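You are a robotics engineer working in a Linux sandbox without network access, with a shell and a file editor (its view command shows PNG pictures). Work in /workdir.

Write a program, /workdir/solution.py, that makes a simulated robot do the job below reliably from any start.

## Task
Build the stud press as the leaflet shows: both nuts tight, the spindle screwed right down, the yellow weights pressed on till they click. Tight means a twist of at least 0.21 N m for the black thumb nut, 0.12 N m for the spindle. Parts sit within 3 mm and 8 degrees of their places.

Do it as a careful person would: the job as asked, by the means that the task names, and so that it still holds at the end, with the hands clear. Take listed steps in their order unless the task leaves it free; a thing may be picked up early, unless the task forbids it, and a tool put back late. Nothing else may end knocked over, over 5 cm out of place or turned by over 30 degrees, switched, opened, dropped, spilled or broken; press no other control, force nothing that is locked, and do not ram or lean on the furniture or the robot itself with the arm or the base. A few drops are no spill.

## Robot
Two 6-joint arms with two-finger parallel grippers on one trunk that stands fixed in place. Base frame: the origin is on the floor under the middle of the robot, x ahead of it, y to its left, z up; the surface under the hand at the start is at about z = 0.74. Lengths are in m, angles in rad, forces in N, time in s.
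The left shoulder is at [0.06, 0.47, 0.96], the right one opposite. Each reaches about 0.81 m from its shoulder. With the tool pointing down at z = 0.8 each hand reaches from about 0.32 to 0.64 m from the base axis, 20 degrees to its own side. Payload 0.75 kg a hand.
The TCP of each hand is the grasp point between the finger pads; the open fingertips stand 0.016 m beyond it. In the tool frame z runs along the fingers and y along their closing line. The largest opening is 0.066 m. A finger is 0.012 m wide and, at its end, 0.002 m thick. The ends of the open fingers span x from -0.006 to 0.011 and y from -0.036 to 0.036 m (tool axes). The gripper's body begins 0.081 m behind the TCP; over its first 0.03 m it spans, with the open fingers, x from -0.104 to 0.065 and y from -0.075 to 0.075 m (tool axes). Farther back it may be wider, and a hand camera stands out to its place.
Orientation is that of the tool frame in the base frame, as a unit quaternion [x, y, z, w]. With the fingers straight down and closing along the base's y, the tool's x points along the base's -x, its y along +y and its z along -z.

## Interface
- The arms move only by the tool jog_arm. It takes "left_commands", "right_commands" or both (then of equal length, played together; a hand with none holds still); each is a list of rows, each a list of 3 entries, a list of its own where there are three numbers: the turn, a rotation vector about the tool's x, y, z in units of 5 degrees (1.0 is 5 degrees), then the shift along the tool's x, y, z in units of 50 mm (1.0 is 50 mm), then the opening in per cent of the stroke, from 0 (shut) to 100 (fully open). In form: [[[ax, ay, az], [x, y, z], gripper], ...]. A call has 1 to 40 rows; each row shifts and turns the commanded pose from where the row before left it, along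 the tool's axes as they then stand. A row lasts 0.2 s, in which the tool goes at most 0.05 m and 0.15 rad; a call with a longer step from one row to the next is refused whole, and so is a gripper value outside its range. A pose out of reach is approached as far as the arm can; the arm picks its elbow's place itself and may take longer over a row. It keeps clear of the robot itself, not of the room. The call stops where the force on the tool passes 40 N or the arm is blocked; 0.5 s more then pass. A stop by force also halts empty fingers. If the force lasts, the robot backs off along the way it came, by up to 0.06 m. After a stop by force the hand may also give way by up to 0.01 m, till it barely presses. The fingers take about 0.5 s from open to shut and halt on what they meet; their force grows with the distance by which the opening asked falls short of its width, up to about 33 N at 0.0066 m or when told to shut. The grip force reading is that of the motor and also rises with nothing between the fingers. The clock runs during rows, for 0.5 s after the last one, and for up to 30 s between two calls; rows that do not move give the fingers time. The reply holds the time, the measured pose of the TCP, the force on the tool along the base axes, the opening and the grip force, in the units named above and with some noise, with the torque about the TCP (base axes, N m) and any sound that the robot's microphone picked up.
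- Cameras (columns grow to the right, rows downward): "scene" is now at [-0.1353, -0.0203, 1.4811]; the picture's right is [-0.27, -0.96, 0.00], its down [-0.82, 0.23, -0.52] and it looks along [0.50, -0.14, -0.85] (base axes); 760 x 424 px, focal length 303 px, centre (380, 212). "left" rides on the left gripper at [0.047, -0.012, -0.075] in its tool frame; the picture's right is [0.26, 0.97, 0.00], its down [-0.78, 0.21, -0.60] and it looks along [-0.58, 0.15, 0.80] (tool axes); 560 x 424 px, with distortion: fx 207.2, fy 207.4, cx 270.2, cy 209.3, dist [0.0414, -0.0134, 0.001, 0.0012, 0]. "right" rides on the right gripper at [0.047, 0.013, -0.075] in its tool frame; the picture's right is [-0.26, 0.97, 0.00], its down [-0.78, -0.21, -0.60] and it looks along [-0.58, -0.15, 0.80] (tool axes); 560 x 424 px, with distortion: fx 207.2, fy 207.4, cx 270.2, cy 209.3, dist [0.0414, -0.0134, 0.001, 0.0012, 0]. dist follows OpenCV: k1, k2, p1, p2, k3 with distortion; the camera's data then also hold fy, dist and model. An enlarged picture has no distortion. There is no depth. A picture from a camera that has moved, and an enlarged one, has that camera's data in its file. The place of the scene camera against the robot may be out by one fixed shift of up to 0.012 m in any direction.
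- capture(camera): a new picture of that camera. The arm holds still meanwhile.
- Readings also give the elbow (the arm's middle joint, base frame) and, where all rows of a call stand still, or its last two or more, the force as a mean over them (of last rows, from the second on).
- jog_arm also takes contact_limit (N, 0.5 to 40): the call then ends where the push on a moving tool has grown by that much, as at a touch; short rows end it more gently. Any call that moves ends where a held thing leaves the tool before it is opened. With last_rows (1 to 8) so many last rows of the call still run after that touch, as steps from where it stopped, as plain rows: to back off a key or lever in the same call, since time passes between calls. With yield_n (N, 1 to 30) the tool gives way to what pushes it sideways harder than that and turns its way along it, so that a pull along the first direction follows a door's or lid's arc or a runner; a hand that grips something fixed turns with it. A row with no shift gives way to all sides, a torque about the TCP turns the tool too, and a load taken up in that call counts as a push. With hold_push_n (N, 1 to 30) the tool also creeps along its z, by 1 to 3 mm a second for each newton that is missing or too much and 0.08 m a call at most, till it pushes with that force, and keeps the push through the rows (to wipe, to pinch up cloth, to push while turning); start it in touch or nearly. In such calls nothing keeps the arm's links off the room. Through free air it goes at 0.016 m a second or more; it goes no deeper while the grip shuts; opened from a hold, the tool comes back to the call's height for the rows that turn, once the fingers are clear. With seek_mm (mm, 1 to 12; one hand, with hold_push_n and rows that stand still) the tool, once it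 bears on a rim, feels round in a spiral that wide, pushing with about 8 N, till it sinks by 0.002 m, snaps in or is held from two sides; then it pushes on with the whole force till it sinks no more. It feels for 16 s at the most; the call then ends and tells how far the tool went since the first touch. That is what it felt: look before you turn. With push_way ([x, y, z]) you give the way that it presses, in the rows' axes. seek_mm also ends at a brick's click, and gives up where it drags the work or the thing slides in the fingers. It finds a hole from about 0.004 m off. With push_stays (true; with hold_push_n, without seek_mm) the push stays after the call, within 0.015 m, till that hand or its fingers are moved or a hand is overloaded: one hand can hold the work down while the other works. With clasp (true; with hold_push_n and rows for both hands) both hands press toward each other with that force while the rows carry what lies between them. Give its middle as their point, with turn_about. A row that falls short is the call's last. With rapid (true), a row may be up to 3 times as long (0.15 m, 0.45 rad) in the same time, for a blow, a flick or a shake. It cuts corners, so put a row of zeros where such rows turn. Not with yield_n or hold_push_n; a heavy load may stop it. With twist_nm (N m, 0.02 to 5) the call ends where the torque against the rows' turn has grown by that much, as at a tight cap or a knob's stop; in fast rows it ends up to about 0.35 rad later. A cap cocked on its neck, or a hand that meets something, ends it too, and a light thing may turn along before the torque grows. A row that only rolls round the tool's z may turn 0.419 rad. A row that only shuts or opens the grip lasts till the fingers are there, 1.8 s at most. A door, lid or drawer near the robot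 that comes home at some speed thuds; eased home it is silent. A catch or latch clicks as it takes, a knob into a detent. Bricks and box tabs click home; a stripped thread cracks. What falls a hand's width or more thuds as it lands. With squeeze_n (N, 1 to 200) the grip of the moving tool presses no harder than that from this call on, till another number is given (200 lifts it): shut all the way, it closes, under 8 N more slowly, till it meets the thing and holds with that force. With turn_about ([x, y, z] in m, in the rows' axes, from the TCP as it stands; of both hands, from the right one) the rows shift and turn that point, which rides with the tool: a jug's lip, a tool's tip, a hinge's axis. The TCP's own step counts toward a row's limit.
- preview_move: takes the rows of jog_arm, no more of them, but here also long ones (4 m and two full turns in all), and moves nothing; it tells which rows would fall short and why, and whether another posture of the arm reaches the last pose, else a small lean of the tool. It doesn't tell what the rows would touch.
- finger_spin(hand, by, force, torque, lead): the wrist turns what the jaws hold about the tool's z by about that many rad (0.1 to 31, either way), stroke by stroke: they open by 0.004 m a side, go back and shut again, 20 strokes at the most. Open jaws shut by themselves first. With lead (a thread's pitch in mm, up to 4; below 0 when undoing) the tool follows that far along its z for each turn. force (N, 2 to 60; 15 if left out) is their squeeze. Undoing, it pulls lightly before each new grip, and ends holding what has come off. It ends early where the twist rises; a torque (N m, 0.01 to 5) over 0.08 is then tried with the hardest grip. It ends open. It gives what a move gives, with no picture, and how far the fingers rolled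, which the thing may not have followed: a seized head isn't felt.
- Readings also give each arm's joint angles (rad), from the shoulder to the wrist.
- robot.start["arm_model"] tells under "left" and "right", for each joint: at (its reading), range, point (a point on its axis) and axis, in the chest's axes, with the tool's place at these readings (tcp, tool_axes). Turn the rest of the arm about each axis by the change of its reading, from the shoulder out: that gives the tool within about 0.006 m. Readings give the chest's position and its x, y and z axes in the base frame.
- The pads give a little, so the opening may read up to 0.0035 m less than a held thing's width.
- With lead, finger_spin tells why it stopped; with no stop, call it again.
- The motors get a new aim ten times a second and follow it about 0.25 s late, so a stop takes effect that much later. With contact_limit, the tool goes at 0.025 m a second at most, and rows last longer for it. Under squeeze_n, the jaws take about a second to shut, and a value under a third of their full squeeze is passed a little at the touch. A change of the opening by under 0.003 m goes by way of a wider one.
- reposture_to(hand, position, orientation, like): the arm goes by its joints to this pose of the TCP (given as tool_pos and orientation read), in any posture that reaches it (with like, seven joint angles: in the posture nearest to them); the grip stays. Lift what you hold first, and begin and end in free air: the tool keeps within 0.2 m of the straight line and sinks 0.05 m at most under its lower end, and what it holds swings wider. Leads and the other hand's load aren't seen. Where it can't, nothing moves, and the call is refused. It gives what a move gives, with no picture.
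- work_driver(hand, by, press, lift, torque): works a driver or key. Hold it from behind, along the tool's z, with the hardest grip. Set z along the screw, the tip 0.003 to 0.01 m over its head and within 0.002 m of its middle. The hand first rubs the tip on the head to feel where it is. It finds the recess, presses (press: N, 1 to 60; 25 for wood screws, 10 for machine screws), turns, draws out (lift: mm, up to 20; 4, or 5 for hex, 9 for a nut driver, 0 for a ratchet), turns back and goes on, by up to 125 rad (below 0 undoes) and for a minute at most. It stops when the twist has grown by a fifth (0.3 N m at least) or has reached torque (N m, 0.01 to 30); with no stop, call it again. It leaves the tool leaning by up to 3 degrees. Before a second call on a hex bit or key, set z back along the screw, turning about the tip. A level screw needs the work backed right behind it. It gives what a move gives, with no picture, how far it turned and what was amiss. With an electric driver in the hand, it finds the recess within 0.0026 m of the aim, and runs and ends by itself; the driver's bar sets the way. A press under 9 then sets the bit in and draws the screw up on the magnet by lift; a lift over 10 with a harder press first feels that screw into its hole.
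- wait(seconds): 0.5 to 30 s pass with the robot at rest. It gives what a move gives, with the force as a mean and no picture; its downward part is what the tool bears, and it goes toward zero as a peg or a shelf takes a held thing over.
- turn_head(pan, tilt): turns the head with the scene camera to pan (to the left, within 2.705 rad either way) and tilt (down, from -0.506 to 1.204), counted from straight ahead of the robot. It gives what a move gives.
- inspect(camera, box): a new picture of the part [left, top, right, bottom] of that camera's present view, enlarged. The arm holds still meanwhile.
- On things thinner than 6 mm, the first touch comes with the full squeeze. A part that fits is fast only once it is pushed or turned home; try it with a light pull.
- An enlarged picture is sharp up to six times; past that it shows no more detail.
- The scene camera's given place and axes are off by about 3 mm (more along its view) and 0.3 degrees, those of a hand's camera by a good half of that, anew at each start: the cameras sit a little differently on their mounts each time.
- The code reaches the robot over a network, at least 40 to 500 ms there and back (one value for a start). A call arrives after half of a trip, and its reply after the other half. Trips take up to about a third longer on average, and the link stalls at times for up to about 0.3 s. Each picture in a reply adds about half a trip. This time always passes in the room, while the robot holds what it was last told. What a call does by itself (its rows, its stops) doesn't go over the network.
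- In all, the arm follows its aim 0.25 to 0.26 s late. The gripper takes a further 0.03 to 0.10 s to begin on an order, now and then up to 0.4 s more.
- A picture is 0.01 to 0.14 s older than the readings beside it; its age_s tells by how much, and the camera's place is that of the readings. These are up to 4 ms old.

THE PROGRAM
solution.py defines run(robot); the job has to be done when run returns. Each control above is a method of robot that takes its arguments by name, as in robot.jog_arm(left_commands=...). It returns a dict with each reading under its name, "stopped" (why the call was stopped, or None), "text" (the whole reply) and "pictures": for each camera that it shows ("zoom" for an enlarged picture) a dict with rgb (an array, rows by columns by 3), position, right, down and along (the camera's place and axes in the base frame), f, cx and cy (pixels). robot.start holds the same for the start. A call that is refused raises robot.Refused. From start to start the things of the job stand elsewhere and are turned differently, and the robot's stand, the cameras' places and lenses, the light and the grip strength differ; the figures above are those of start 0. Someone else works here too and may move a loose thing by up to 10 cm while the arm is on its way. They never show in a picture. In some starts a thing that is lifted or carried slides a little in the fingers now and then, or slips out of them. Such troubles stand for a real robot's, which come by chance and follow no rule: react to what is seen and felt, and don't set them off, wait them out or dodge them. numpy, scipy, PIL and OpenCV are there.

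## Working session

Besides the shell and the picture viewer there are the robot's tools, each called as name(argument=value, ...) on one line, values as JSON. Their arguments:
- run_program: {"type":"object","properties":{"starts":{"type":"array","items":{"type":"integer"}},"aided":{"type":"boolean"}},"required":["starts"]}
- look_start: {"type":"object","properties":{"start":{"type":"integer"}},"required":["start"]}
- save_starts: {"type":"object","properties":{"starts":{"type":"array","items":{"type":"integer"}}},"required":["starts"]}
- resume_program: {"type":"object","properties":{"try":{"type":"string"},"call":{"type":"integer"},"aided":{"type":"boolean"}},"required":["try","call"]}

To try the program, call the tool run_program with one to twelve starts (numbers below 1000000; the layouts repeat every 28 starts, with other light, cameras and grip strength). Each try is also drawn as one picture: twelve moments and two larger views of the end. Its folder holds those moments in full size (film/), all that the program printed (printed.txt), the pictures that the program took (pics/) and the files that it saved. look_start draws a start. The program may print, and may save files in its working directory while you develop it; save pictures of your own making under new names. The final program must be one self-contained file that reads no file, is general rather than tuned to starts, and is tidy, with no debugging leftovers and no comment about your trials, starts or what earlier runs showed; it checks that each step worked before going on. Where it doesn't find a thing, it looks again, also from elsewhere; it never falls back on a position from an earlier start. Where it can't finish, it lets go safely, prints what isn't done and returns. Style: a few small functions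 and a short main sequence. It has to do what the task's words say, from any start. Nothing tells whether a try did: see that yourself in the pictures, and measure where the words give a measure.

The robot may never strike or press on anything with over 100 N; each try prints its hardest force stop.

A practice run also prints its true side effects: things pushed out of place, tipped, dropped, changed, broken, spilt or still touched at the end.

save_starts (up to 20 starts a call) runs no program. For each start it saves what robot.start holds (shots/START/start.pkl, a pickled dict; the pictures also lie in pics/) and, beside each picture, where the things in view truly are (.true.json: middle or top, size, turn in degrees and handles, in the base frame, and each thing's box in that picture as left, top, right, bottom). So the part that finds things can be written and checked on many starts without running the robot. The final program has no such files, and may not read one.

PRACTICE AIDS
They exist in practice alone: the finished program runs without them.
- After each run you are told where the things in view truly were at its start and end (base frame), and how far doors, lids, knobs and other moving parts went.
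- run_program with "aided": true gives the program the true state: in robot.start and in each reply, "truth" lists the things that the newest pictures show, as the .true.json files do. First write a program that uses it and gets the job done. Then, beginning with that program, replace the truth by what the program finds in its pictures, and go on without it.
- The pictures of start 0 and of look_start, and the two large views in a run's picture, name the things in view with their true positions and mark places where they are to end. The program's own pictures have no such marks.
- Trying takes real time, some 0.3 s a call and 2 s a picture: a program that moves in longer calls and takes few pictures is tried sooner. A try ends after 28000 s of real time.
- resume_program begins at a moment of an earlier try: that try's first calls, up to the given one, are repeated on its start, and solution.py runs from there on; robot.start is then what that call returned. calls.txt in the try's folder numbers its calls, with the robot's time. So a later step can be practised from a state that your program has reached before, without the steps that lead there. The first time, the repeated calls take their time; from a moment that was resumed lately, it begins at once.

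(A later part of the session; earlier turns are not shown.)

```bash
cd /workdir; ls runs | tail -10; wc -l src/*.py
```

```text
032_start6
032_start8
033_start1
033_start12
033_start14
033_start15
033_start16
033_start17
033_start4
033_start6
   113 src/a_math.py
   197 src/b_view.py
   246 src/c_shape.py
    55 src/d_parts.py
   271 src/e_arm.py
    51 src/f_calib.py
   226 src/g_find.py
   252 src/h_cell.py
   305 src/i_grip.py
   173 src/j_bed.py
   186 src/k_fit.py
    97 src/l_screw.py
    63 src/m_main.py
  2235 total
```

```bash
cd /workdir; cat dev/lg.sh; grep -n "TROUBLE" runs/033_start17/log.txt | head -20; wc -l runs/033_start17/log.txt; ls runs/033_start17 | head -30
```

```text
#!/bin/bash
# lg.sh run first last : log lines
awk -v a=$2 -v b=$3 '{n=substr($0,2,4)+0} n>=a&&n<=b' /workdir/runs/$1/log.txt | sed 's/\[ */[/g; s/  */ /g' | cut -c1-${W:-150}
138:[ 354    990] TROUBLE pick Trouble("the anvil isn't where it was")
165:[ 406   1134] TROUBLE pick Trouble("the anvil isn't where it was")
192:[ 458   1280] TROUBLE pick Trouble("the anvil isn't where it was")
219:[ 510   1426] TROUBLE pick Trouble("the anvil isn't where it was")
246:[ 562   1575] TROUBLE pick Trouble("the anvil isn't where it was")
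273:[ 614   1717] TROUBLE pick Trouble("the anvil isn't where it was")
274 runs/033_start17/log.txt
calls.txt
film
film.png
log.txt
pics
plays.pkl
printed.txt
s0044_look_anvil.pkl
s0048_look_anvil.pkl
s0051_look_anvil.pkl
s0055_look_anvil.pkl
s0057_look_anvil.pkl
s0061_look_anvil.pkl
s0064_look_anvil.pkl
s0067_look_anvil.pkl
s0069_look_anvil.pkl
s0072_look_anvil.pkl
s0074_look_anvil.pkl
s0077_look_anvil.pkl
s0079_look_anvil.pkl
s0083_look_nut.pkl
s0086_look_nut.pkl
s0090_look_nut.pkl
s0092_look_nut.pkl
s0096_look_spindle.pkl
s0099_look_spindle.pkl
s0102_look_spindle.pkl
s0106_look_spindle.pkl
s0109_look_spindle.pkl
s0112_look_spindle.pkl
```

```bash
cd /workdir; cat src/d_parts.py src/g_find.py src/h_cell.py
```

```text
# ---------------------------------------------------------------- the parts (mm, z up from each part's foot)

POST, PIN, PIN_ROW, ARM_PIN = 58, 26, 44, 48
DECK, SHOULDER, POST_TOP = 21.5, 121, 154
SIDES = (-1, 1)
SHAPES = {
    "bed": Shape(brick(169.5, 107.5, 0, DECK, 0, 6),
                 *[solid for s in SIDES for solid in (Round(13.7, DECK, SHOULDER, s * POST, bevel=1),
                                                      Round(7.8, SHOULDER, POST_TOP, s * POST, bevel=1, sunk=True),
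                                                      Round(5.8, DECK, 33.5, s * PIN, PIN_ROW, bevel=1.5))],
                 rims=[(13.1, DECK, 0, 0)]),
    "anvil": Shape(Round(24, 10.5, 23.5), Round(12, 0, 11, sunk=True), rims=[(22.1, 24.3, 0, 0)]),
    "fence": Shape(brick(84, 18, 0, 15.7), rims=[(7.5, 15.7, s * PIN, 0) for s in SIDES]),
    "spring": Shape(Round(26, 0, 45, bevel=1), rims=[(15.2, 45, 0, 0)]),
    "bush": Shape(Round(26.7, 0, 4.5, bevel=0.5), Round(20, 4.5, 16.7, bevel=1.5), rims=[(14.7, 16.7, 0, 0)]),
    "ram plate": Shape(brick(151.5, 37.7, 0, 12), rims=[(13.1, 12, 0, 0)] + [(21.4, 12, s * POST, 0) for s in SIDES]),
    "punch": Shape(Round(22, 30, 50, bevel=2), Round(12, 3, 30, sunk=True), Round(7, 0, 3), rims=[(22, 48, 0, 0)]),
    "cross bar": Shape(brick(151.6, 31.7, 0, 13.6), Round(21.5, 12, 15.6, sunk=True),
                       rims=[(12.7, 15.6, 0, 0)] + [(9.2, 13.6, s * POST, 0) for s in SIDES]),
    "washer": Shape(Round(22, 0, 4, bevel=0.6), rims=[(9, 4, 0, 0)]),
    "nut": Shape(Round(27.6, 0, 14.3, bevel=0.7, sunk=True), rims=[(8.6, 14.3, 0, 0)]),
    "spindle": Shape(brick(115, 12, 63.5, 71), Round(21.5, 56.5, 74.5, bevel=1), Round(11.2, 1.5, 56.5, sunk=True), Round(9, 0, 3),
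                     *[Round(5.8, 71, 82.5, s * ARM_PIN, bevel=1.5) for s in SIDES]),
    "weight": Shape(Ball(29.8, 11.5)),
    "block": Shape(brick(210, 56, 0, 42), rims=[(13, 42, x, 0) for x in (-60, 25, 80)]),
    "rest": Shape(brick(100, 40, 0, 4.5)),
}
PAINT = {"bed": ["blue"], "anvil": ["black"], "fence": ["white", "steel"], "spring": ["red"], "bush": ["brass", "yellow"],
         "ram plate": ["white", "steel"], "punch": ["steel", "black", "white", "shade"], "cross bar": ["blue"], "washer": ["steel", "white"],
         "nut": ["black"], "spindle": ["black", "steel"], "weight": ["yellow"], "block": ["wood"], "rest": ["wood", "brass"]}
TWICE = {"spring", "bush", "washer", "nut", "weight"}
FLAT = {"fence", "ram plate", "cross bar", "bed", "block", "rest"}
THREADED = {"nut", "spindle"}
SLENDER = {"punch", "spindle"}
ROUND = TWICE | {"anvil", "punch"}
FALLEN = {"anvil": [(90, 0), (180, 0)], "fence": [(90, 0), (90, 90)], "spring": [(90, 0)], "bush": [(107, 0), (180, 0)],
          "punch": [(180, 0)], "cross bar": [(180, 0)], "nut": [(90, 0)]}

TIP = 16.5
HAND_BODY = [brick(43, 153, -99, -70), brick(24, 48, -89, -66, 52), brick(72, 46, -139, -91, -75),
             brick(20, 30, -113, -82, -30), brick(80, 60, -240, -99)]
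FOREARM = Shape(Round(76, -35, 260))
PLINTH = Shape(brick(400, 1300, 500, 835, -15))


@lru_cache(maxsize=None)
def hand_shape(gap, short=0):
    """The gripper in tool axes, with its fingers gap mm apart and short mm taken off their tips."""
    sections = [(TIP - short, -2.5, 9.5, 0, 2), (-36, -20, 20, 4, 22), (-49, -25, 28, 5, 26), (-58, -28, 30, 6, 27),
                (-70, -21, 21, 7, 27)]
    fingers = [Solid([(x, side * (gap / 2 + y), z) for z, x0, x1, y0, y1 in part for x in (x0, x1) for y in (y0, y1)])
               for side in SIDES for part in (sections[:2], sections[1:])]
    return Shape(*fingers, *HAND_BODY)


# ---------------------------------------------------------------- finding things

class Thing:
    """A part or an obstacle at the pose T; fitted is the step that put it on the press."""

    def __init__(self, kind, T, shape=None):
        self.kind, self.T, self.shape = kind, T, shape or SHAPES[kind]
        self.fitted, self.doubted = None, False

    @property
    def middle(self):
        return carry(self.T, self.shape.middle)


def behind(points, view):
    """Where the lines of sight through the points meet the bench's level."""
    rays = points - view.eye
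    return view.eye + rays * (BENCH - view.eye[2]) / np.minimum(rays[:, 2:], -0.01)


def taken(points, view, things):
    """Whether known things hide the points, or lie behind them and explain the colour there."""
    found = np.zeros(len(points), bool)
    for thing in things:
        inside = thing.shape.hides(thing.T, behind(points, view), view.eye)
        if inside.any() and thing.kind in PAINT:
            inside[inside] = (thing.shape.hides(thing.T, points[inside], view.eye)
                              | view.tinted(view.project(points[inside]), PAINT[thing.kind]))
        found |= inside
    return found


def coverage(kind, T, view, things):
    """The shares of a part at T that the view shows in its colour, and that it can show at all."""
    points = carry(T, SHAPES[kind].filling)
    pixels = view.project(points)
    free = view.shows(pixels) & ~taken(points, view, things)
    return (view.tinted(pixels, PAINT[kind]) & free).mean(), free.mean()


def apartness(kind, T, view, things):
    """The share of a part's surroundings that shows the bench or other parts."""
    points = SHAPES[kind].around(T, view.eye)
    pixels = view.project(points)
    fine = view.tinted(pixels, ["green", "shade"])
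    for thing in things:
        fine |= thing.shape.hides(thing.T, behind(points, view), view.eye) & (thing.kind in SHAPES)
    return (fine.sum() + 1) / (view.shows(pixels).sum() + 2)


def plan_of(view, colours, step=2 * MM, height=0.0):
    """Cells of a level plane over the bench, and whether the view shows one of the colours there."""
    rows, columns = np.meshgrid(np.arange(0.17, 0.86, step), np.arange(-0.8, 0.72, step), indexing="ij")
    cells = np.dstack([rows, columns, np.full(rows.shape, BENCH + height)])
    return cells, view.tinted(view.project(cells), colours).astype(np.uint8)


def patches(mask, width):
    """The parts of a mask that are at least so many cells wide, largest first."""
    wide = cv2.morphologyEx(mask, cv2.MORPH_OPEN, np.ones((width | 1,) * 2, np.uint8))
    _, labels, stats, _ = cv2.connectedComponentsWithStats(wide)
    return [labels == k + 1 for k in np.argsort(-stats[1:, cv2.CC_STAT_AREA])]


def obstacle(footprint, rise):
    outline = cv2.approxPolyDP(cv2.convexHull(footprint[:, :2].astype(np.float32)), 2 * MM, True)[:, 0]
    outline = np.column_stack([outline, np.full(len(outline), BENCH)])
    return Thing("obstacle", np.eye(4), Shape(Solid(np.vstack([outline, outline + rise]) / MM)))


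def find_table(view):
    cells, green = plan_of(view, ["green"])
    top = cells[patches(green, 9)[0]]
    return obstacle(np.vstack([top, top * (0, 1, 1) + EX * top[:, 0].max()]), (0, 0, -0.2))


def inset(table, points):
    """How far inside the bench's outline the points lie."""
    return -table.shape.distances(points.reshape(-1, 3) * (1, 1, 0) + EZ * (BENCH - 0.1)).reshape(points.shape[:-1])


def find_clutter(view, things, table, width):
    """Whatever else stands on the bench and is wider than width. The leaflets lean back as they rise."""
    cells, green = plan_of(view, ["green"])
    other = (green == 0) & (inset(table, cells) > 0) & view.shows(view.project(cells))
    other[other] = ~np.any([thing.shape.hides(thing.T, cells[other], view.eye) for thing in things], 0)
    return [obstacle(cells[cv2.dilate(patch.astype(np.uint8), None) > 0], (0.19, 0, 0.25) if patch.sum() > 4000 else (0, 0, 0.035))
            for patch in patches(cv2.medianBlur(other.astype(np.uint8), 5), int(width / (2 * MM)))]


def resting(kind, tip=0, roll=0):
    """The pose of a part on z = 0, tipped about its x and rolled about its shank by so many degrees."""
    shape, R = SHAPES[kind], rot(EX * tip * DEG) @ rot(EZ * roll * DEG)
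    return pose(-R @ shape.filling.mean(0) * (1, 1, 0) - EZ * (shape.corners @ R[2]).min(), R)


def rests(kind, fallen):
    """The ways in which a part can lie; one that may have fallen can lie in more."""
    ways = {"spindle": [(90, 0), (70, 20), (70, -20)], "punch": [(90, 0)]}.get(kind, [])
    return [resting(kind, *way) for way in [(0, 0), *ways] + FALLEN.get(kind, []) * fallen]


def seats(kind, things):
    """Places that hold a part off the bench."""
    spots = {("anvil", "block"): [(80, 31)], ("spindle", "block"): [(-60, 6), (25, 6)],
             ("punch", "block"): [(25, 12), (-60, 12)], ("washer", "rest"): [(-28, 13), (28, 13)]}
    found = [thing.T @ pose((x * MM, 0, z * MM)) for thing in things for x, z in spots.get((kind, thing.kind), [])]
    for step in [step for step in STEPS if not any(thing.fitted is step for thing in things)][:1]:
        found += [raised(thing.T @ step.seat, height) for thing in things for height in {0, step.thread, *step.gates}
                  if (kind, thing.kind) == (step.kind, step.base)]
    return found


def yaws(kind, T):
    if kind in ROUND and abs(T[2, 2]) > 0.99:
        return [0.0]
    return np.arange(0, 360 if lean(T) > 0.1 else 180, 10) * DEG


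def peaks(values, places, apart, count):
    values, found = np.array(values, float), []
    while len(found) < count and values.max(initial=0) > 0.1:
        found.append(values.argmax())
        values[np.linalg.norm(places - places[found[-1]], axis=1) < apart] = 0
    return found


def guesses(kind, rest, view, things, table):
    """Rough poses at which the view shows a patch of the colour and form of a part that lies so."""
    shape, found = SHAPES[kind], []
    step = np.clip(np.sort(shape.high - shape.low)[1] / 8, 2.5 * MM, 7 * MM) if kind != "spindle" else 3 * MM
    height = carry(rest, shape.filling.mean(0))[2]
    cells, tinted = plan_of(view, PAINT[kind], step, height)
    tinted[tinted > 0] = ~taken(cells[tinted > 0], view, things) & (inset(table, cells[tinted > 0]) > 0)
    plain = tinted & ~plan_of(view, ["green", "shade"] if "shade" in PAINT[kind] else ["green"], step, height)[1]
    solid = cv2.medianBlur(plain, 3) & (np.linalg.norm(cells - view.eye, axis=-1) < view.focal[0] / 600)
    spots = cells[cv2.dilate(solid, np.ones((7, 7), np.uint8)) > 0] * (1, 1, 0) + EZ * BENCH
    hidden = cv2.dilate(solid, np.ones((int(2 * shape.radius / step),) * 2, np.uint8)) > 0
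    hidden[hidden] = np.any([thing.shape.hides(thing.T, cells[hidden], view.eye) & (thing.kind in SHAPES) for thing in things], 0)
    inner, outer = blur(np.float32((tinted + plain) / 2 + 0.4 * hidden), 0.8), blur(np.float32(plain), 0.8)

    def shares(image, points):
        rays = spots[:, None] + points - view.eye
        points = view.eye + rays * (BENCH + height - view.eye[2]) / rays[..., 2:]
        return sample(image, (points - cells[0, 0])[..., 1::-1] / step).mean(1)

    for yaw in yaws(kind, rest) if len(spots) else []:
        turn = turned(EZ, yaw) @ rest
        scores = shares(inner, carry(turn, shape.filling[::2])) - 0.7 * shares(outer, shape.around(turn, view.eye - spots.mean(0)))
        found += [(scores[k], pose(spots[k]) @ turn) for k in peaks(scores, spots, 6 * step, 16)]
    ends = [shape.middle + axis * (shape.high - shape.low) / 2 for axis in (EZ, -EZ, EX * (kind not in ROUND))]
    marks = np.array([carry(T, ends).ravel() for _, T in found])
    return [found[k][1] for k in peaks([score for score, _ in found], marks, 6 * step, 30 if lean(rest) > 1 else 16)]


def perches(kind, T, view, things, fallen):
    """T, and the poses along the same line of sight at which a part rests on a flat thing."""
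    found, foot = [T], carry(T, SHAPES[kind].middle[None]) * (1, 1, 0) + EZ * BENCH
    for thing in things:
        if thing.kind in FLAT and (fallen or lean(T) < 0.1):
            top = carry(thing.T, thing.shape.solids[0].corners)[:, 2].max()
            shift = (view.eye - foot[0]) * (top - BENCH) / (view.eye[2] - BENCH)
            if thing.shape.distance(carry(inverse(thing.T), foot + shift)) < 5 * MM:
                found = [pose(shift) @ T] + found * bool(thing.shape.distance(carry(inverse(thing.T), foot + EZ * 5 * MM)) > 2 * MM)
    return found


def slack(kind, T, size):
    """How a part near T may be placed otherwise, within size mm."""
    lying = abs(T[2, 2]) < 0.94
    if kind == "spindle" or kind == "punch" and lying:
        return spreads(size, size / 2, size, 1.5 * size)
    high = carry(T, SHAPES[kind].corners)[:, 2].min() > BENCH + 0.045
    return spreads(size, size * high, 0, 0 if kind in ROUND and not lying else min(size, 8))


def grounded(kind, T, view):
    """T, brought as far toward the eye as it takes to get the part out of the bench."""
    sunk, ray = BENCH - 1.5 * MM - carry(T, SHAPES[kind].corners)[:, 2].min(), view.eye - T[:3, 3]
    return pose(ray * max(sunk, 0) / max(ray[2], 0.05)) @ T


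def judged(kind, T, views, things, size, rounds=3):
    """How sure it is that the views show the part near T, and its pose there."""
    near = [thing for thing in things if norm(thing.middle - T[:3, 3]) < thing.shape.radius + 0.25]
    T, quality = fit(SHAPES[kind], T, views, slack(kind, T, size), [(thing.shape, thing.T) for thing in near], rounds)
    share, free = coverage(kind, T, views[0], near)
    return quality * min(1, share / (0.7 * free + 0.1)) * min(1, apartness(kind, T, views[0], near) / 0.7), grounded(kind, T, views[0])


def best(findings, count):
    return sorted(findings, key=lambda finding: -finding[0])[:count]


def flips(kind, T):
    """T, and the poses turned end for end that look much the same."""
    return [T] + [T @ pose((0, y * MM, 0)) @ turned(EZ, np.pi) for y in {"bed": (12, 0), "block": (0,)}.get(kind, ())]


def possible(kind, T, things, table):
    """Whether a part at T is on this kit's side of the bench and not inside a large thing."""
    middle, skin = carry(T, SHAPES[kind].middle[None]), carry(T, SHAPES[kind].skin)
    return (inset(table, middle)[0] > -0.02 and middle[0, 1] > -0.6
            and all(thing.shape.distance(carry(inverse(thing.T), skin)) > -(3 if thing.kind in PINCHES else 8) * MM
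                    for thing in things if thing.kind in FLAT))


def find(kind, views, things, table, fallen=False):
    """The surest pose of a part of this kind that the first view shows, with how sure it is."""
    first = 16 if SHAPES[kind].radius > 0.075 else 8

    def sifted(poses, allowed=lambda T: True):
        found = [judged(kind, T, views, things, first, 1) for T in poses]
        for count, size in ((8, first), (3, 4)):
            found = best([finding for finding in found if allowed(finding[1])], count)
            found = [judged(kind, U, views, things, size) for _, T in found for U in flips(kind, T)]
        return best(found + [(0, None)], 1)[0]

    seated = sifted([seat @ turned(EZ, yaw) for seat in seats(kind, things) for yaw in yaws(kind, seat)])
    if seated[0] > 0.38:
        return seated
    found = [sifted([U for T in guesses(kind, rest, views[0], things, table) for U in perches(kind, T, views[0], things, fallen)],
                    lambda T: possible(kind, T, things, table)) for rest in rests(kind, fallen)]
    return best([seated, *found], 1)[0]


# ---------------------------------------------------------------- the robot at its bench

SEARCH_ORDER = ["bed", "block", 70 * MM, "cross bar", "ram plate", "rest", "spring", "weight", "fence", 36 * MM,
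                "anvil", "nut", "bush", "washer", "spindle", "punch", 14 * MM]
SURE, FAIR, LIKELY = 0.36, 0.29, 0.22


class Cell:
    """The arms, the bench, and all that is known to stand on it."""

    def __init__(self, robot):
        self.robot, self.arms = robot, [Arm(robot, "left"), Arm(robot, "right")]
        self.things, self.phantoms, self.fixtures = [], [], [Thing("obstacle", np.eye(4), PLINTH)]
        self.wide = self.scene = self.bench = self.table = None
        self.begun = False

    def all(self, kind):
        return [thing for thing in self.things if thing.kind == kind]

    def the(self, kind):
        if not self.all(kind):
            raise Trouble(f"no {kind} is to be seen")
        return self.all(kind)[0]

    def lacks(self, kind):
        return kind in SHAPES and len(self.all(kind)) < 1 + (kind in TWICE)

    def besides(self, *things):
        return [thing for thing in self.things if thing not in things]

    def other(self, arm):
        return self.arms[arm is self.arms[0]]

    @property
    def bed(self):
        return self.the("bed")

    @property
    def built(self):
        return [thing for thing in self.things if thing.fitted]

    @property
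    def loose(self):
        return [thing for thing in self.things if thing.kind in PINCHES and not thing.fitted]

    def relocate(self, thing, T):
        """Corrects a thing's pose; the bed takes all that is on it along."""
        change = T @ inverse(thing.T)
        for moved in [thing] + self.built * (thing.kind == "bed"):
            moved.T = change @ moved.T


def parking(arm):
    return pointing_down((0.24, arm.side * 0.47, 1.10))


def learn_bench(cell):
    """Maps the bench and calibrates cameras and arms against each other."""
    for arm in cell.arms:
        arm.move(parking(arm), stride=0.045)
    cell.robot.turn_head(pan=0, tilt=0.9)
    cell.wide = View(cell.robot.capture(camera="scene")["pictures"]["scene"])
    bench, shots = BenchMap(scene_picture(cell.robot, cell.wide)), []
    for arm in cell.arms:
        tones = []
        for T in calibration_poses(arm):
            arm.move(T, stride=0.045, still=2)
            view = arm.snap()
            found = bench.locate(view, [45, 12, 5])
            if found:
                shots.append((arm, arm.q, *found))
                tones.append(view.bench_tone)
        arm.move(parking(arm), stride=0.045)
        if len(tones) < 3:
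            raise Trouble(f"the {arm.name} hand's camera doesn't make out the bench")
        arm.bench_tone = np.median(tones, 0)
    calibrate(cell.arms, cell.wide, shots)
    cell.table = find_table(cell.wide)
    cell.fixtures.append(cell.table)


def follow_bed(cell):
    """Finds the half-built press again, should it have been moved."""
    others = cell.besides(cell.bed, *cell.built)
    views, hiding = [cell.scene], [(thing.shape, thing.T) for thing in others]
    T, quality = refit(Group([cell.bed, *cell.built]), cell.bed.T, views, spreads(5, 0, 0, 3), hiding)
    sure, U = find("bed", views, others, cell.table)
    if sure > LIKELY:
        U = min(flips("bed", U), key=lambda V: norm(difference(V, T)))
        T, quality = max((T, quality), fit(Group([cell.bed, *cell.built]), U, views, spreads(8, 0, 0, 4), hiding), key=lambda found: found[1])
    if quality > LIKELY and norm(difference(T, cell.bed.T)[:3]) > 2 * MM:
        cell.relocate(cell.bed, T)


def recheck(cell, thing):
    """Forgets a thing that isn't where it was. One that only the scene camera still sees there was something else."""
    others = cell.besides(thing)
    sure, T = judged(thing.kind, thing.T, [cell.scene], others, 5)
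    share, free = coverage(thing.kind, thing.T, cell.scene, others)
    moved = share < 0.4 * free - 0.1 or sure > SURE and norm(carry(T, thing.shape.middle) - thing.middle) > 4 * MM
    if moved or thing.doubted:
        cell.things.remove(thing)
        cell.phantoms += [thing] * (not moved and thing.kind != "bed")


def viewpoints(cell, hints):
    """Arms and their poses for a look at the hinted places, and then at the whole bench."""
    nearest = [min(cell.arms, key=lambda arm: reach_of(arm, hint)) for hint in hints]
    spots = [(arm, np.maximum(hint, -0.46) + EZ * 0.13, np.arctan2(*(hint - arm.points[1])[1::-1])) for arm, hint in zip(nearest, hints)]
    spots += [(arm, (x, arm.side * y, BENCH + 0.17), -arm.side * yaw)
              for x, yaw in ((0.53, 2.75), (0.5, 0), (0.36, 0)) for arm in cell.arms for y in (0.44, 0.17)]
    for arm, position, yaw in spots:
        poses = [arm.drawn_in(raised(pointing_down(position, yaw), height)) for height in (0, 0.04, 0.08)]
        yield from [(arm, T) for T in poses if strain(cell, arm, T, STROKE, EZ * MM) < 5][:1]


def look_round(cell, kind, known, hints):
    """Seeks with the hands' cameras a part that the scene camera doesn't show well."""
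    sightings = [(FAIR, None)]
    for arm, T in viewpoints(cell, hints):
        arm.opening = STROKE
        travel(cell, arm, T)
        view = arm.look(cell.bench)
        sure, T = find(kind, [view], known, cell.table, cell.begun)
        if sure > LIKELY:
            close = arm.zoom(view, carry(T, SHAPES[kind].middle), SHAPES[kind].radius + 0.02)
            sure, T = find(kind, [view, close, cell.scene], known, cell.table, cell.begun)
        if sure > SURE:
            return T
        sightings.append((sure, T))
    return best(sightings, 1)[0][1]


def seek(cell, kind):
    """The pose of one more thing of this kind, or None. Once work has begun, a hand's camera has to see how it lies."""
    phantoms = [thing for thing in cell.phantoms if thing.kind == kind]
    sure, T = find(kind, [cell.scene], cell.things + phantoms, cell.table, cell.begun)
    likely = ([T] if sure > LIKELY else []) + [thing.T for thing in phantoms]
    hints = [carry(T, SHAPES[kind].middle) for T in likely[::1 if sure > 0.45 else -1]]
    if kind in PINCHES and (cell.begun or sure <= SURE):
        known = [thing for thing in cell.things if thing.kind in SHAPES or thing.shape.radius > 0.1]
        found = look_round(cell, kind, known, hints)
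        if found is not None:
            return found
        cell.phantoms = [thing for thing in cell.phantoms if thing not in phantoms]
    return likely[0] if likely else None


def survey(cell):
    """Checks what is known against a new scene picture, and seeks the parts that are missing."""
    for arm in cell.arms:
        park(cell, arm)
    cell.scene = scene_picture(cell.robot, cell.wide)
    cell.bench = BenchMap(cell.scene)
    cell.things = cell.besides(*cell.all("obstacle"))
    if cell.built:
        follow_bed(cell)
    for thing in cell.besides(*cell.built, *cell.all("bed") * bool(cell.built)):
        recheck(cell, thing)
    for kind in SEARCH_ORDER:
        if kind not in SHAPES:
            cell.things += find_clutter(cell.scene, cell.things, cell.table, kind)
        while cell.lacks(kind):
            T = seek(cell, kind)
            if T is None:
                break
            thing = Thing(kind, T)
            cell.things = [other for other in cell.things if other.kind in SHAPES or other.shape.radius > 0.1
                           or other.shape.distance(thing.middle[None]) > 0] + [thing]
    cell.begun = True


# ---------------------------------------------------------------- moving among things

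CRAMPED = 30
MARGINS = np.array([0.1, 0.02, 0, 0.1, 0.12, 0.08])


def gaps(cell, arm, q, gap, ignore=(), loaded=False):
    """For each thing, how near the arm comes to it."""
    bodies = arm.bodies(q, gap)[:2 + loaded]
    return np.array([min(clearance(shape, T, thing.shape, thing.T) for shape, T in bodies)
                     for thing in cell.besides(*ignore) + cell.fixtures])


def route(arm, end, height):
    """Joint readings for going up to a height, across, and down to the readings end."""
    legs, q = [], arm.q
    for foot in (arm.q, end):
        T = arm.tool_at(foot)
        T = arm.drawn_in(raised(T, height - T[2, 3])) if height > T[2, 3] + 1e-4 else T
        top = arm.joints_passing(T, foot)
        legs.append(arm.line(arm.tool_at(top), q, 0.035, top))
        q = top
    return legs + [arm.line(arm.tool_at(end), q, 0.025, end)]


def fly(cell, arm, goal):
    """Takes the tool to the pose goal on the lowest clear route."""
    end, lowest = arm.posture(goal), max(arm.tool[2, 3], goal[2, 3])
    if end is None:
        raise Trouble(f"the {arm.name} hand can't reach there")
    for height in np.r_[lowest, np.arange(lowest + 0.025, BENCH + 0.33, 0.025)]:
        up, across, down = route(arm, end, height)
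        if all(gaps(cell, arm, q, max(arm.opening, arm.gap), loaded=True).min() > 16 * MM for q in across[-2::-1]):
            break
    if not arm.follow(up + up[-1:] * (len(up) > 1) + across + across[-1:] * (len(down) > 1) + down, still=1):
        raise Trouble(f"the {arm.name} arm was {arm.reply['stopped']}")


def parked(arm):
    return norm(difference(parking(arm), arm.tool)) < 0.1


def park(cell, arm):
    if not parked(arm):
        fly(cell, arm, parking(arm))


def travel(cell, arm, goal):
    park(cell, cell.other(arm))
    fly(cell, arm, goal)


def strain(cell, arm, T, gap, way, ignore=(), limit=np.inf):
    """How awkward it is to hold the tool at T and to draw it back by the shift way; infinite if it can't be done."""
    back = pose(T[:3, 3] + way, T[:3, :3])
    stretch = max(arm.stretch(T), arm.stretch(back), 0.94)
    cost = ((stretch - 0.94) / 0.03) ** 2 + 0.2 * (1 + T[0, 0]) + (max(slant(T) - 47 * DEG, 0) / (6 * DEG)) ** 2
    q = arm.posture(T) if slant(T) < 68 * DEG and stretch < 0.985 and cost < limit else None
    drawn = None if q is None else arm.joints_for(back, q)
    if drawn is None or (arm.spare(np.array([q, drawn])) < MARGINS).any():
        return np.inf
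    cost += (q[5] / 3.5) ** 4 + (max(abs(q[5]) - 2.7, 0) / 0.15) ** 2 + (max(0.7 - q[4], 0) / 0.3) ** 2
    for part in (0, 0.5, 1):
        room = gaps(cell, arm, arm.joints_passing(pose(T[:3, 3] + way * part, T[:3, :3]), q), gap, ignore)
        cost += np.sum(np.maximum(11 * MM - room, 0) ** 2) / (6 * MM) ** 2 / (1 + 3 * part) + CRAMPED * (room.min() < 2.5 * MM)
        if room.min() < -1 * MM or cost > limit:
            return np.inf
    return cost


def easiest(options, cost_of, limit=np.inf):
    """The least cost under the limit, and its option; cost_of is told the cost to beat."""
    found = np.inf, None
    for option in options:
        cost = cost_of(option, limit)
        if cost < limit:
            found, limit = (cost, option), cost - 0.05
    return found
```

```bash
cd /workdir; dev/lg.sh 033_start17 0 410
```

```text
[0 0] > learn_bench
[36 70] > survey
[42 70] find block 0.33 (array([492.3, 213.1, 740. ]), 0)
[42 70] find weight 0.39 (array([550.2, -123.4, 740. ]), 0)
[42 70] find anvil 0.33 (array([448.2, -182.4, 740. ]), 0)
[42 70] > look_round anvil [bed@[482, 20, 740] block@[492, 213, 740] obstacle@[0, 0, 0]] [[0.4 -0.2 0.8]]
[44 90] find anvil hand 0.26 (array([451.7, -185.4, 740. ]), 0)
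[45 90] find anvil hand 0.16 (array([308.7, -14.5, 740. ]), 0)
[48 104] find anvil hand 0.26 (array([433.9, 235.5, 740. ]), 0)
[49 104] find anvil hand 0.27 (array([436.2, 319.5, 740. ]), 0)
[51 109] find anvil hand 0.25 (array([432.3, 341.7, 740. ]), 0)
[52 109] find anvil hand 0.17 (array([431.5, 341.4, 740. ]), 0)
[55 127] find anvil hand 0.06 (array([434.7, -311.7, 744.5]), 0)
[57 130] find anvil hand 0.37 (array([458.4, -185.7, 740. ]), 0)
[58 130] find anvil hand 0.23 (array([459.1, -183.9, 740. ]), 0)
[61 143] find anvil hand 0.32 (array([465.6, 331.5, 740. ]), 0)
[62 143] find anvil hand 0.23 (array([466.5, 330.7, 740. ]), 0)
[64 148] find anvil hand 0.19 (array([466.2, 368.3, 740. ]), 0)
[67 158] find anvil hand 0.00 (array([492.5, 293.1, 771. ]), 0)
[69 161] find anvil hand 0.13 (array([454.3, -183.1, 740. ]), 0)
[72 170] find anvil hand 0.21 (array([476. , 375.5, 740. ]), 0)
[74 173] find anvil hand 0.00 (array([510.4, 290.6, 771. ]), 0)
[77 182] find anvil hand 0.02 (array([309.9, -561.9, 740. ]), 0)
[79 185] find anvil hand 0.41 (array([315.1, -20.2, 740. ]), 0)
[80 185] find anvil hand 0.32 (array([448.2, -182.3, 740. ]), 0)
[80 185] find nut 0.16 (array([208.6, -528.9, 740. ]), 0)
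[80 185] > look_round nut [bed@[482, 20, 740] block@[492, 213, 740] obstacle@[0, 0, 0]] []
[83 200] find nut hand 0.32 (array([434., 316., 740.]), 0)
[84 200] find nut hand 0.21 (array([434.7, 316.4, 740. ]), 0)
[86 204] find nut hand 0.27 (array([427.4, 349. , 740. ]), 0)
[87 204] find nut hand 0.18 (array([427.8, 349.7, 740. ]), 0)
[90 221] find nut hand 0.03 (array([431.3, -306.9, 744.5]), 0)
[92 224] find nut hand 0.57 (array([455.2, -184.4, 740. ]), 0)
[93 224] find nut hand 0.58 (array([454.3, -184.6, 740. ]), 0)
[93 224] find spindle 0.30 (array([349.5, 507.5, 742.6]), 33)
[93 224] > look_round spindle [bed@[482, 20, 740] block@[492, 213, 740] obstacle@[0, 0, 0]] [[0.3 0.5 0.8]]
[96 248] find spindle hand 0.36 (array([430.7, 509.8, 740.4]), 7)
[97 248] find spindle hand 0.22 (array([435.9, 510.4, 739.5]), 9)
[99 274] find spindle hand 0.37 (array([454.5, 350.1, 739.4]), 12)
[100 274] find spindle hand 0.31 (array([410.3, 304.9, 742. ]), 51)
[102 295] find spindle hand 0.33 (array([439.5, 336.7, 740.2]), 23)
[103 295] find spindle hand 0.20 (array([453.2, 304.4, 740.4]), 25)
[106 337] find spindle hand 0.30 (array([680. , -322.2, 748.6]), 67)
[107 337] find spindle hand 0.19 (array([685.6, -313.8, 743.1]), 67)
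[109 366] find spindle hand 0.17 (array([651.2, 65.2, 761.4]), 95)
[112 382] find spindle hand 0.48 (array([463.6, 344.3, 739. ]), 6)
[113 382] find spindle hand 0.30 (array([463.4, 328.3, 740.4]), 19)
[115 403] find spindle hand 0.19 (array([519.3, 333.5, 745.4]), 59)
[118 418] find spindle hand 0.00 (array([492.2, 153.1, 746. ]), 0)
[120 423] find spindle hand 0.06 (array([725.4, -142.4, 740.1]), 21)
[123 435] find spindle hand 0.33 (array([465.5, 509.8, 740.4]), 17)
[124 435] find spindle hand 0.20 (array([451.8, 510.2, 740.6]), 18)
[126 454] find spindle hand 0.10 (array([373.3, 436.5, 739.8]), 17)
[129 466] find spindle hand 0.05 (array([370.8, -561.7, 774.2]), 82)
[131 472] find spindle hand 0.05 (array([396.3, -436.2, 739.4]), 11)
[131 472] find punch 0.35 (array([328.9, 316.3, 740. ]), 0)
[131 472] > look_round punch [bed@[482, 20, 740] block@[492, 213, 740] obstacle@[0, 0, 0]] [[0.3 0.3 0.8]]
[134 485] find punch hand 0.39 (array([329.4, 316.7, 740. ]), 0)
[135 485] find punch hand 0.42 (array([329.9, 316.5, 740. ]), 0)
[135 485] bed bed@[482, 20, 740] -98 lacks [] clutter 7
[135 485] > do_step step0:anvil
[135 485] > shift [spring@[339, -162, 740] nut@[313, -15, 740] bush@[470, -119, 740]]
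[135 485] > pick R spring@[339, -162, 740] hold0~0w26
[139 500] measure spring [338.5 -161.9 740. ] lean 0.0 d [-0.4 0.5 0. ] [0. 0. 0.] q 0.57
[142 502] measure spring [338.1 -161.9 740. ] lean 0.0 d [-0.4 0.1 0. ] [0. 0. 0.] q 0.55
[147 505] measure spring [338.8 -160.5 740.4] lean 0.6 d [0.7 1.4 0.4] [0.3 -0.5 0. ] q 0.59
[148 507] > set_down R [] [bed@[482, 20, 740] bed@[467, 12, 740] bed@[449, 1, 740]]
[150 507] check_load spring [338.7 -160. 786.2] lean 0.9 d [0. -0. 0.3] [-0.1 -0.2 -0. ] q 0.67
[153 509] check_load spring [339.5 -178. 769.4] lean 0.1 d [-0. 0. 0.] [0. 0. 0.] q 0.64
[160 515] measure spring [339.6 -179.8 740. ] lean 0.0 d [-0.8 0.3 0. ] [0. 0. 0.] q 0.61
[160 515] > shift [nut@[313, -15, 740] bush@[470, -119, 740]]
[160 515] > pick R bush@[470, -119, 740] hold0~0w20
[163 519] measure bush [469.2 -118.6 740. ] lean 0.0 d [-0.4 0.3 0. ] [0. 0. 0.] q 0.56
[166 521] measure bush [469.4 -118.7 740. ] lean 0.0 d [0.2 -0.2 0. ] [0. 0. 0.] q 0.53
[171 524] measure bush [469.6 -118.2 740.3] lean 0.9 d [0.2 0.5 0.3] [-0. -0.9 0. ] q 0.53
[172 526] > set_down R [] [bed@[482, 20, 740] bed@[467, 12, 740] bed@[449, 1, 740]]
[174 526] check_load bush [469.4 -118.4 785.6] lean 1.3 d [-0. 0. 0.] [0.1 -0.3 -0. ] q 0.50
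[177 529] check_load bush [399.5 -219.1 770.4] lean 0.7 d [-0.2 0.1 0. ] [0.3 0.5 0. ] q 0.49
[185 536] measure bush [399.1 -220.3 740. ] lean 0.0 d [-0.2 0.1 0. ] [0. 0. 0.] q 0.57
[185 536] > shift [nut@[313, -15, 740]]
[185 536] > pick L nut@[313, -15, 740] hold0~0w28
[189 550] measure nut [313.9 -14.4 740. ] lean 0.0 d [0.7 0.2 0. ] [0. 0. 0.] q 0.56
[192 552] measure nut [314.4 -14.4 740. ] lean 0.0 d [0.5 -0.1 0. ] [0. 0. 0.] q 0.60
[200 557] measure nut [315.2 -13.7 740.1] lean 0.5 d [0.8 0.7 0.1] [-0.5 -0.2 0. ] q 0.65
[201 559] > set_down L [] [bed@[482, 20, 740] bed@[467, 12, 740] bed@[449, 1, 740]]
[203 559] check_load nut [314.6 -14.2 783.7] lean 0.8 d [-0.4 -0.2 0.6] [-0.3 0.3 -0.1] q 0.56
[206 564] check_load nut [400.7 200.5 771.4] lean 0.1 d [-0.4 -0. 0.3] [-0.1 0.3 0. ] q 0.56
[214 571] measure nut [398.3 199.4 740. ] lean 0.0 d [0.8 -0.2 0. ] [0. 0. 0.] q 0.49
[214 571] > tow R 0.115
[218 583] measure bed [481.8 20.8 740. ] lean 0.0 d [-0.1 0.3 0. ] [0. 0. -0.] q 0.52
[236 609] ! right right joints allow a turn about the tool's z of: [4.538, -1.396] | stopped in row 3 (right hand): the held thing left the tool; the 
[236 609] hauled, left [9.2 -3.5 -12.4] F [-0.5 -0.2 1.1] T [-30. -10. 80.] gap 0.1 stopped in row 3 (right hand): the held thing left the tool; the c
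[238 610] ! right right joints allow a turn about the tool's z of: [4.538, -1.396] | stops so far: 1, the hardest at 40 N | stopped in row 1 (right ha
[239 613] > survey
[246 618] find spindle 0.29 (array([352.1, 507.3, 742.9]), 33)
[246 618] > look_round spindle [block@[492, 213, 740] cross bar@[344, 187, 740] ram plate@[276, 185, 740]] [[0.4 0.5 0.8]]
[248 639] find spindle hand 0.36 (array([451.7, 510.1, 740. ]), 7)
[249 639] find spindle hand 0.22 (array([449.6, 510.3, 739. ]), 7)
[251 665] find spindle hand 0.38 (array([449.5, 288.2, 739.6]), 9)
[252 665] find spindle hand 0.29 (array([410., 305., 742.]), 51)
[254 690] find spindle hand 0.33 (array([440.2, 329.9, 740.5]), 25)
[255 690] find spindle hand 0.20 (array([448.5, 312.9, 740.2]), 22)
[258 738] find spindle hand 0.30 (array([677.8, -323. , 744.2]), 67)
[259 738] find spindle hand 0.20 (array([666. , -336.1, 747.2]), 68)
[261 762] find spindle hand 0.14 (array([274.9, -127.1, 741.4]), 5)
[264 776] find spindle hand 0.44 (array([462.1, 355. , 738.6]), 2)
[265 776] find spindle hand 0.26 (array([467.3, 332.9, 741.7]), 16)
[267 800] find spindle hand 0.21 (array([524.2, 341. , 751.1]), 80)
[270 814] find spindle hand 0.00 (array([492.2, 153.1, 746. ]), 0)
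[272 820] find spindle hand 0.07 (array([729.2, -120. , 740.2]), 23)
[275 831] find spindle hand 0.30 (array([474.8, 569.7, 767.9]), 105)
[276 831] find spindle hand 0.20 (array([433.4, 509.7, 741.4]), 17)
[278 851] find spindle hand 0.10 (array([370.4, 434.5, 739.8]), 17)
[281 861] find spindle hand 0.02 (array([371.7, -554.7, 779.4]), 86)
[283 866] find spindle hand 0.07 (array([360.2, -173.7, 739.8]), 17)
[283 866] bed bed@[335, -34, 740] -154 lacks [] clutter 7
[283 866] > shift [fence@[344, 62, 740]]
[283 866] > pick L fence@[344, 62, 740] hold-15~0w18
[287 884] measure fence [345. 61.7 740. ] lean 0.0 d [0.8 -0.3 0. ] [0. 0. 0.] q 0.69
[291 887] measure fence [345.1 62.1 740. ] lean 0.0 d [0. 0.4 0. ] [0. 0. 0.1] q 0.60
[296 890] measure fence [344.2 64. 739.8] lean 0.5 d [-0.9 2. -0.2] [0.5 -0.1 -0.3] q 0.67
[297 892] > set_down L [] [bed@[335, -34, 740] bed@[332, -31, 740] bed@[328, -28, 740]]
[299 892] check_load fence [343.1 64.2 784.4] lean 0.7 d [-0. -0. -0.] [0.3 0.2 0.1] q 0.58
[302 902] check_load fence [419.1 281.4 770.3] lean 1.0 d [0.1 0.3 0.3] [0.5 -0.7 0.2] q 0.63
[312 911] measure fence [422.1 280. 740. ] lean 0.0 d [-3.2 0.7 0. ] [0. 0. -2.2] q 0.60
[312 911] > tow L 0.09
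[315 920] measure bed [335.2 -33.5 740. ] lean 0.0 d [0.1 0.2 0. ] [0. 0. 0.] q 0.67
[323 931] hauled, left [-6.8 -3.9 0.3] F [12.9 -11.5 -11.8] T [70. -90. -140.] gap 13.6 
[326 935] > survey
[333 941] bed bed@[311, -6, 740] -178 lacks [] clutter 7
[333 941] > tow L 0.09
[336 957] measure bed [311.4 -5.8 740. ] lean 0.0 d [0. 0.4 0. ] [0. 0. 0.] q 0.68
[341 964] hauled, left [2.9 2.6 2.4] F [5.3 -12.9 -11.2] T [-130. 0. 180.] gap 13.8 
[344 968] > survey
[351 972] bed bed@[312, 10, 740] -167 lacks [] clutter 7
[351 972] > pick R anvil@[448, -182, 740] hold22~0w24
[354 990] measure anvil [455.3 -183.5 740. ] lean 0.0 d [7.1 -1.2 0. ] [0. 0. 0.] q 0.29
[354 990] TROUBLE pick Trouble("the anvil isn't where it was")
[354 990] > clear_hands
[360 1000] > survey
[366 1000] find anvil 0.19 (array([503.2, 312.4, 771. ]), 0)
[366 1000] > look_round anvil [block@[492, 213, 740] cross bar@[344, 187, 740] ram plate@[276, 185, 740]] [[0.4 -0.2 0.8]]
[368 1010] find anvil hand 0.00 (array([492.5, 293.1, 771. ]), 0)
[371 1024] find anvil hand 0.32 (array([442.4, 314.7, 763.5]), 180)
[372 1024] find anvil hand 0.24 (array([468.6, 300.1, 794. ]), 90)
[374 1032] find anvil hand 0.32 (array([461.1, 347. , 752. ]), 90)
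[375 1032] find anvil hand 0.23 (array([460.2, 347.1, 752. ]), 90)
[378 1053] find anvil hand 0.05 (array([632. , -261.5, 752. ]), 90)
[380 1057] find anvil hand 0.00 (array([492.5, 293.1, 771. ]), 0)
[383 1070] find anvil hand 0.31 (array([429.8, 369.4, 752. ]), 90)
[384 1070] find anvil hand 0.26 (array([471.1, 323. , 763.5]), 180)
[386 1077] find anvil hand 0.29 (array([476. , 392.5, 752. ]), 90)
[387 1077] find anvil hand 0.24 (array([477. , 370.3, 752. ]), 90)
[390 1092] find anvil hand 0.00 (array([492.5, 293.1, 771. ]), 0)
[392 1096] find anvil hand 0.00 (array([492.5, 293.1, 771. ]), 0)
[395 1104] find anvil hand 0.28 (array([460.9, 362.8, 752. ]), 90)
[396 1104] find anvil hand 0.21 (array([452.3, 364.4, 752. ]), 90)
[398 1112] find anvil hand 0.00 (array([510.4, 290.3, 771. ]), 0)
[401 1121] find anvil hand 0.08 (array([313.7, -561.6, 752. ]), 90)
[403 1125] find anvil hand 0.00 (array([492.5, 293.1, 771. ]), 0)
[403 1125] bed bed@[312, 10, 740] -167 lacks [] clutter 7
[403 1125] > do_step step0:anvil
[403 1125] > pick R anvil@[448, -182, 740] hold22~0w24
[406 1134] measure anvil [455. -183.9 740. ] lean 0.0 d [6.7 -1.6 0. ] [0. 0. 0.] q 0.27
[406 1134] TROUBLE pick Trouble("the anvil isn't where it was")
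[406 1134] > clear_hands
```

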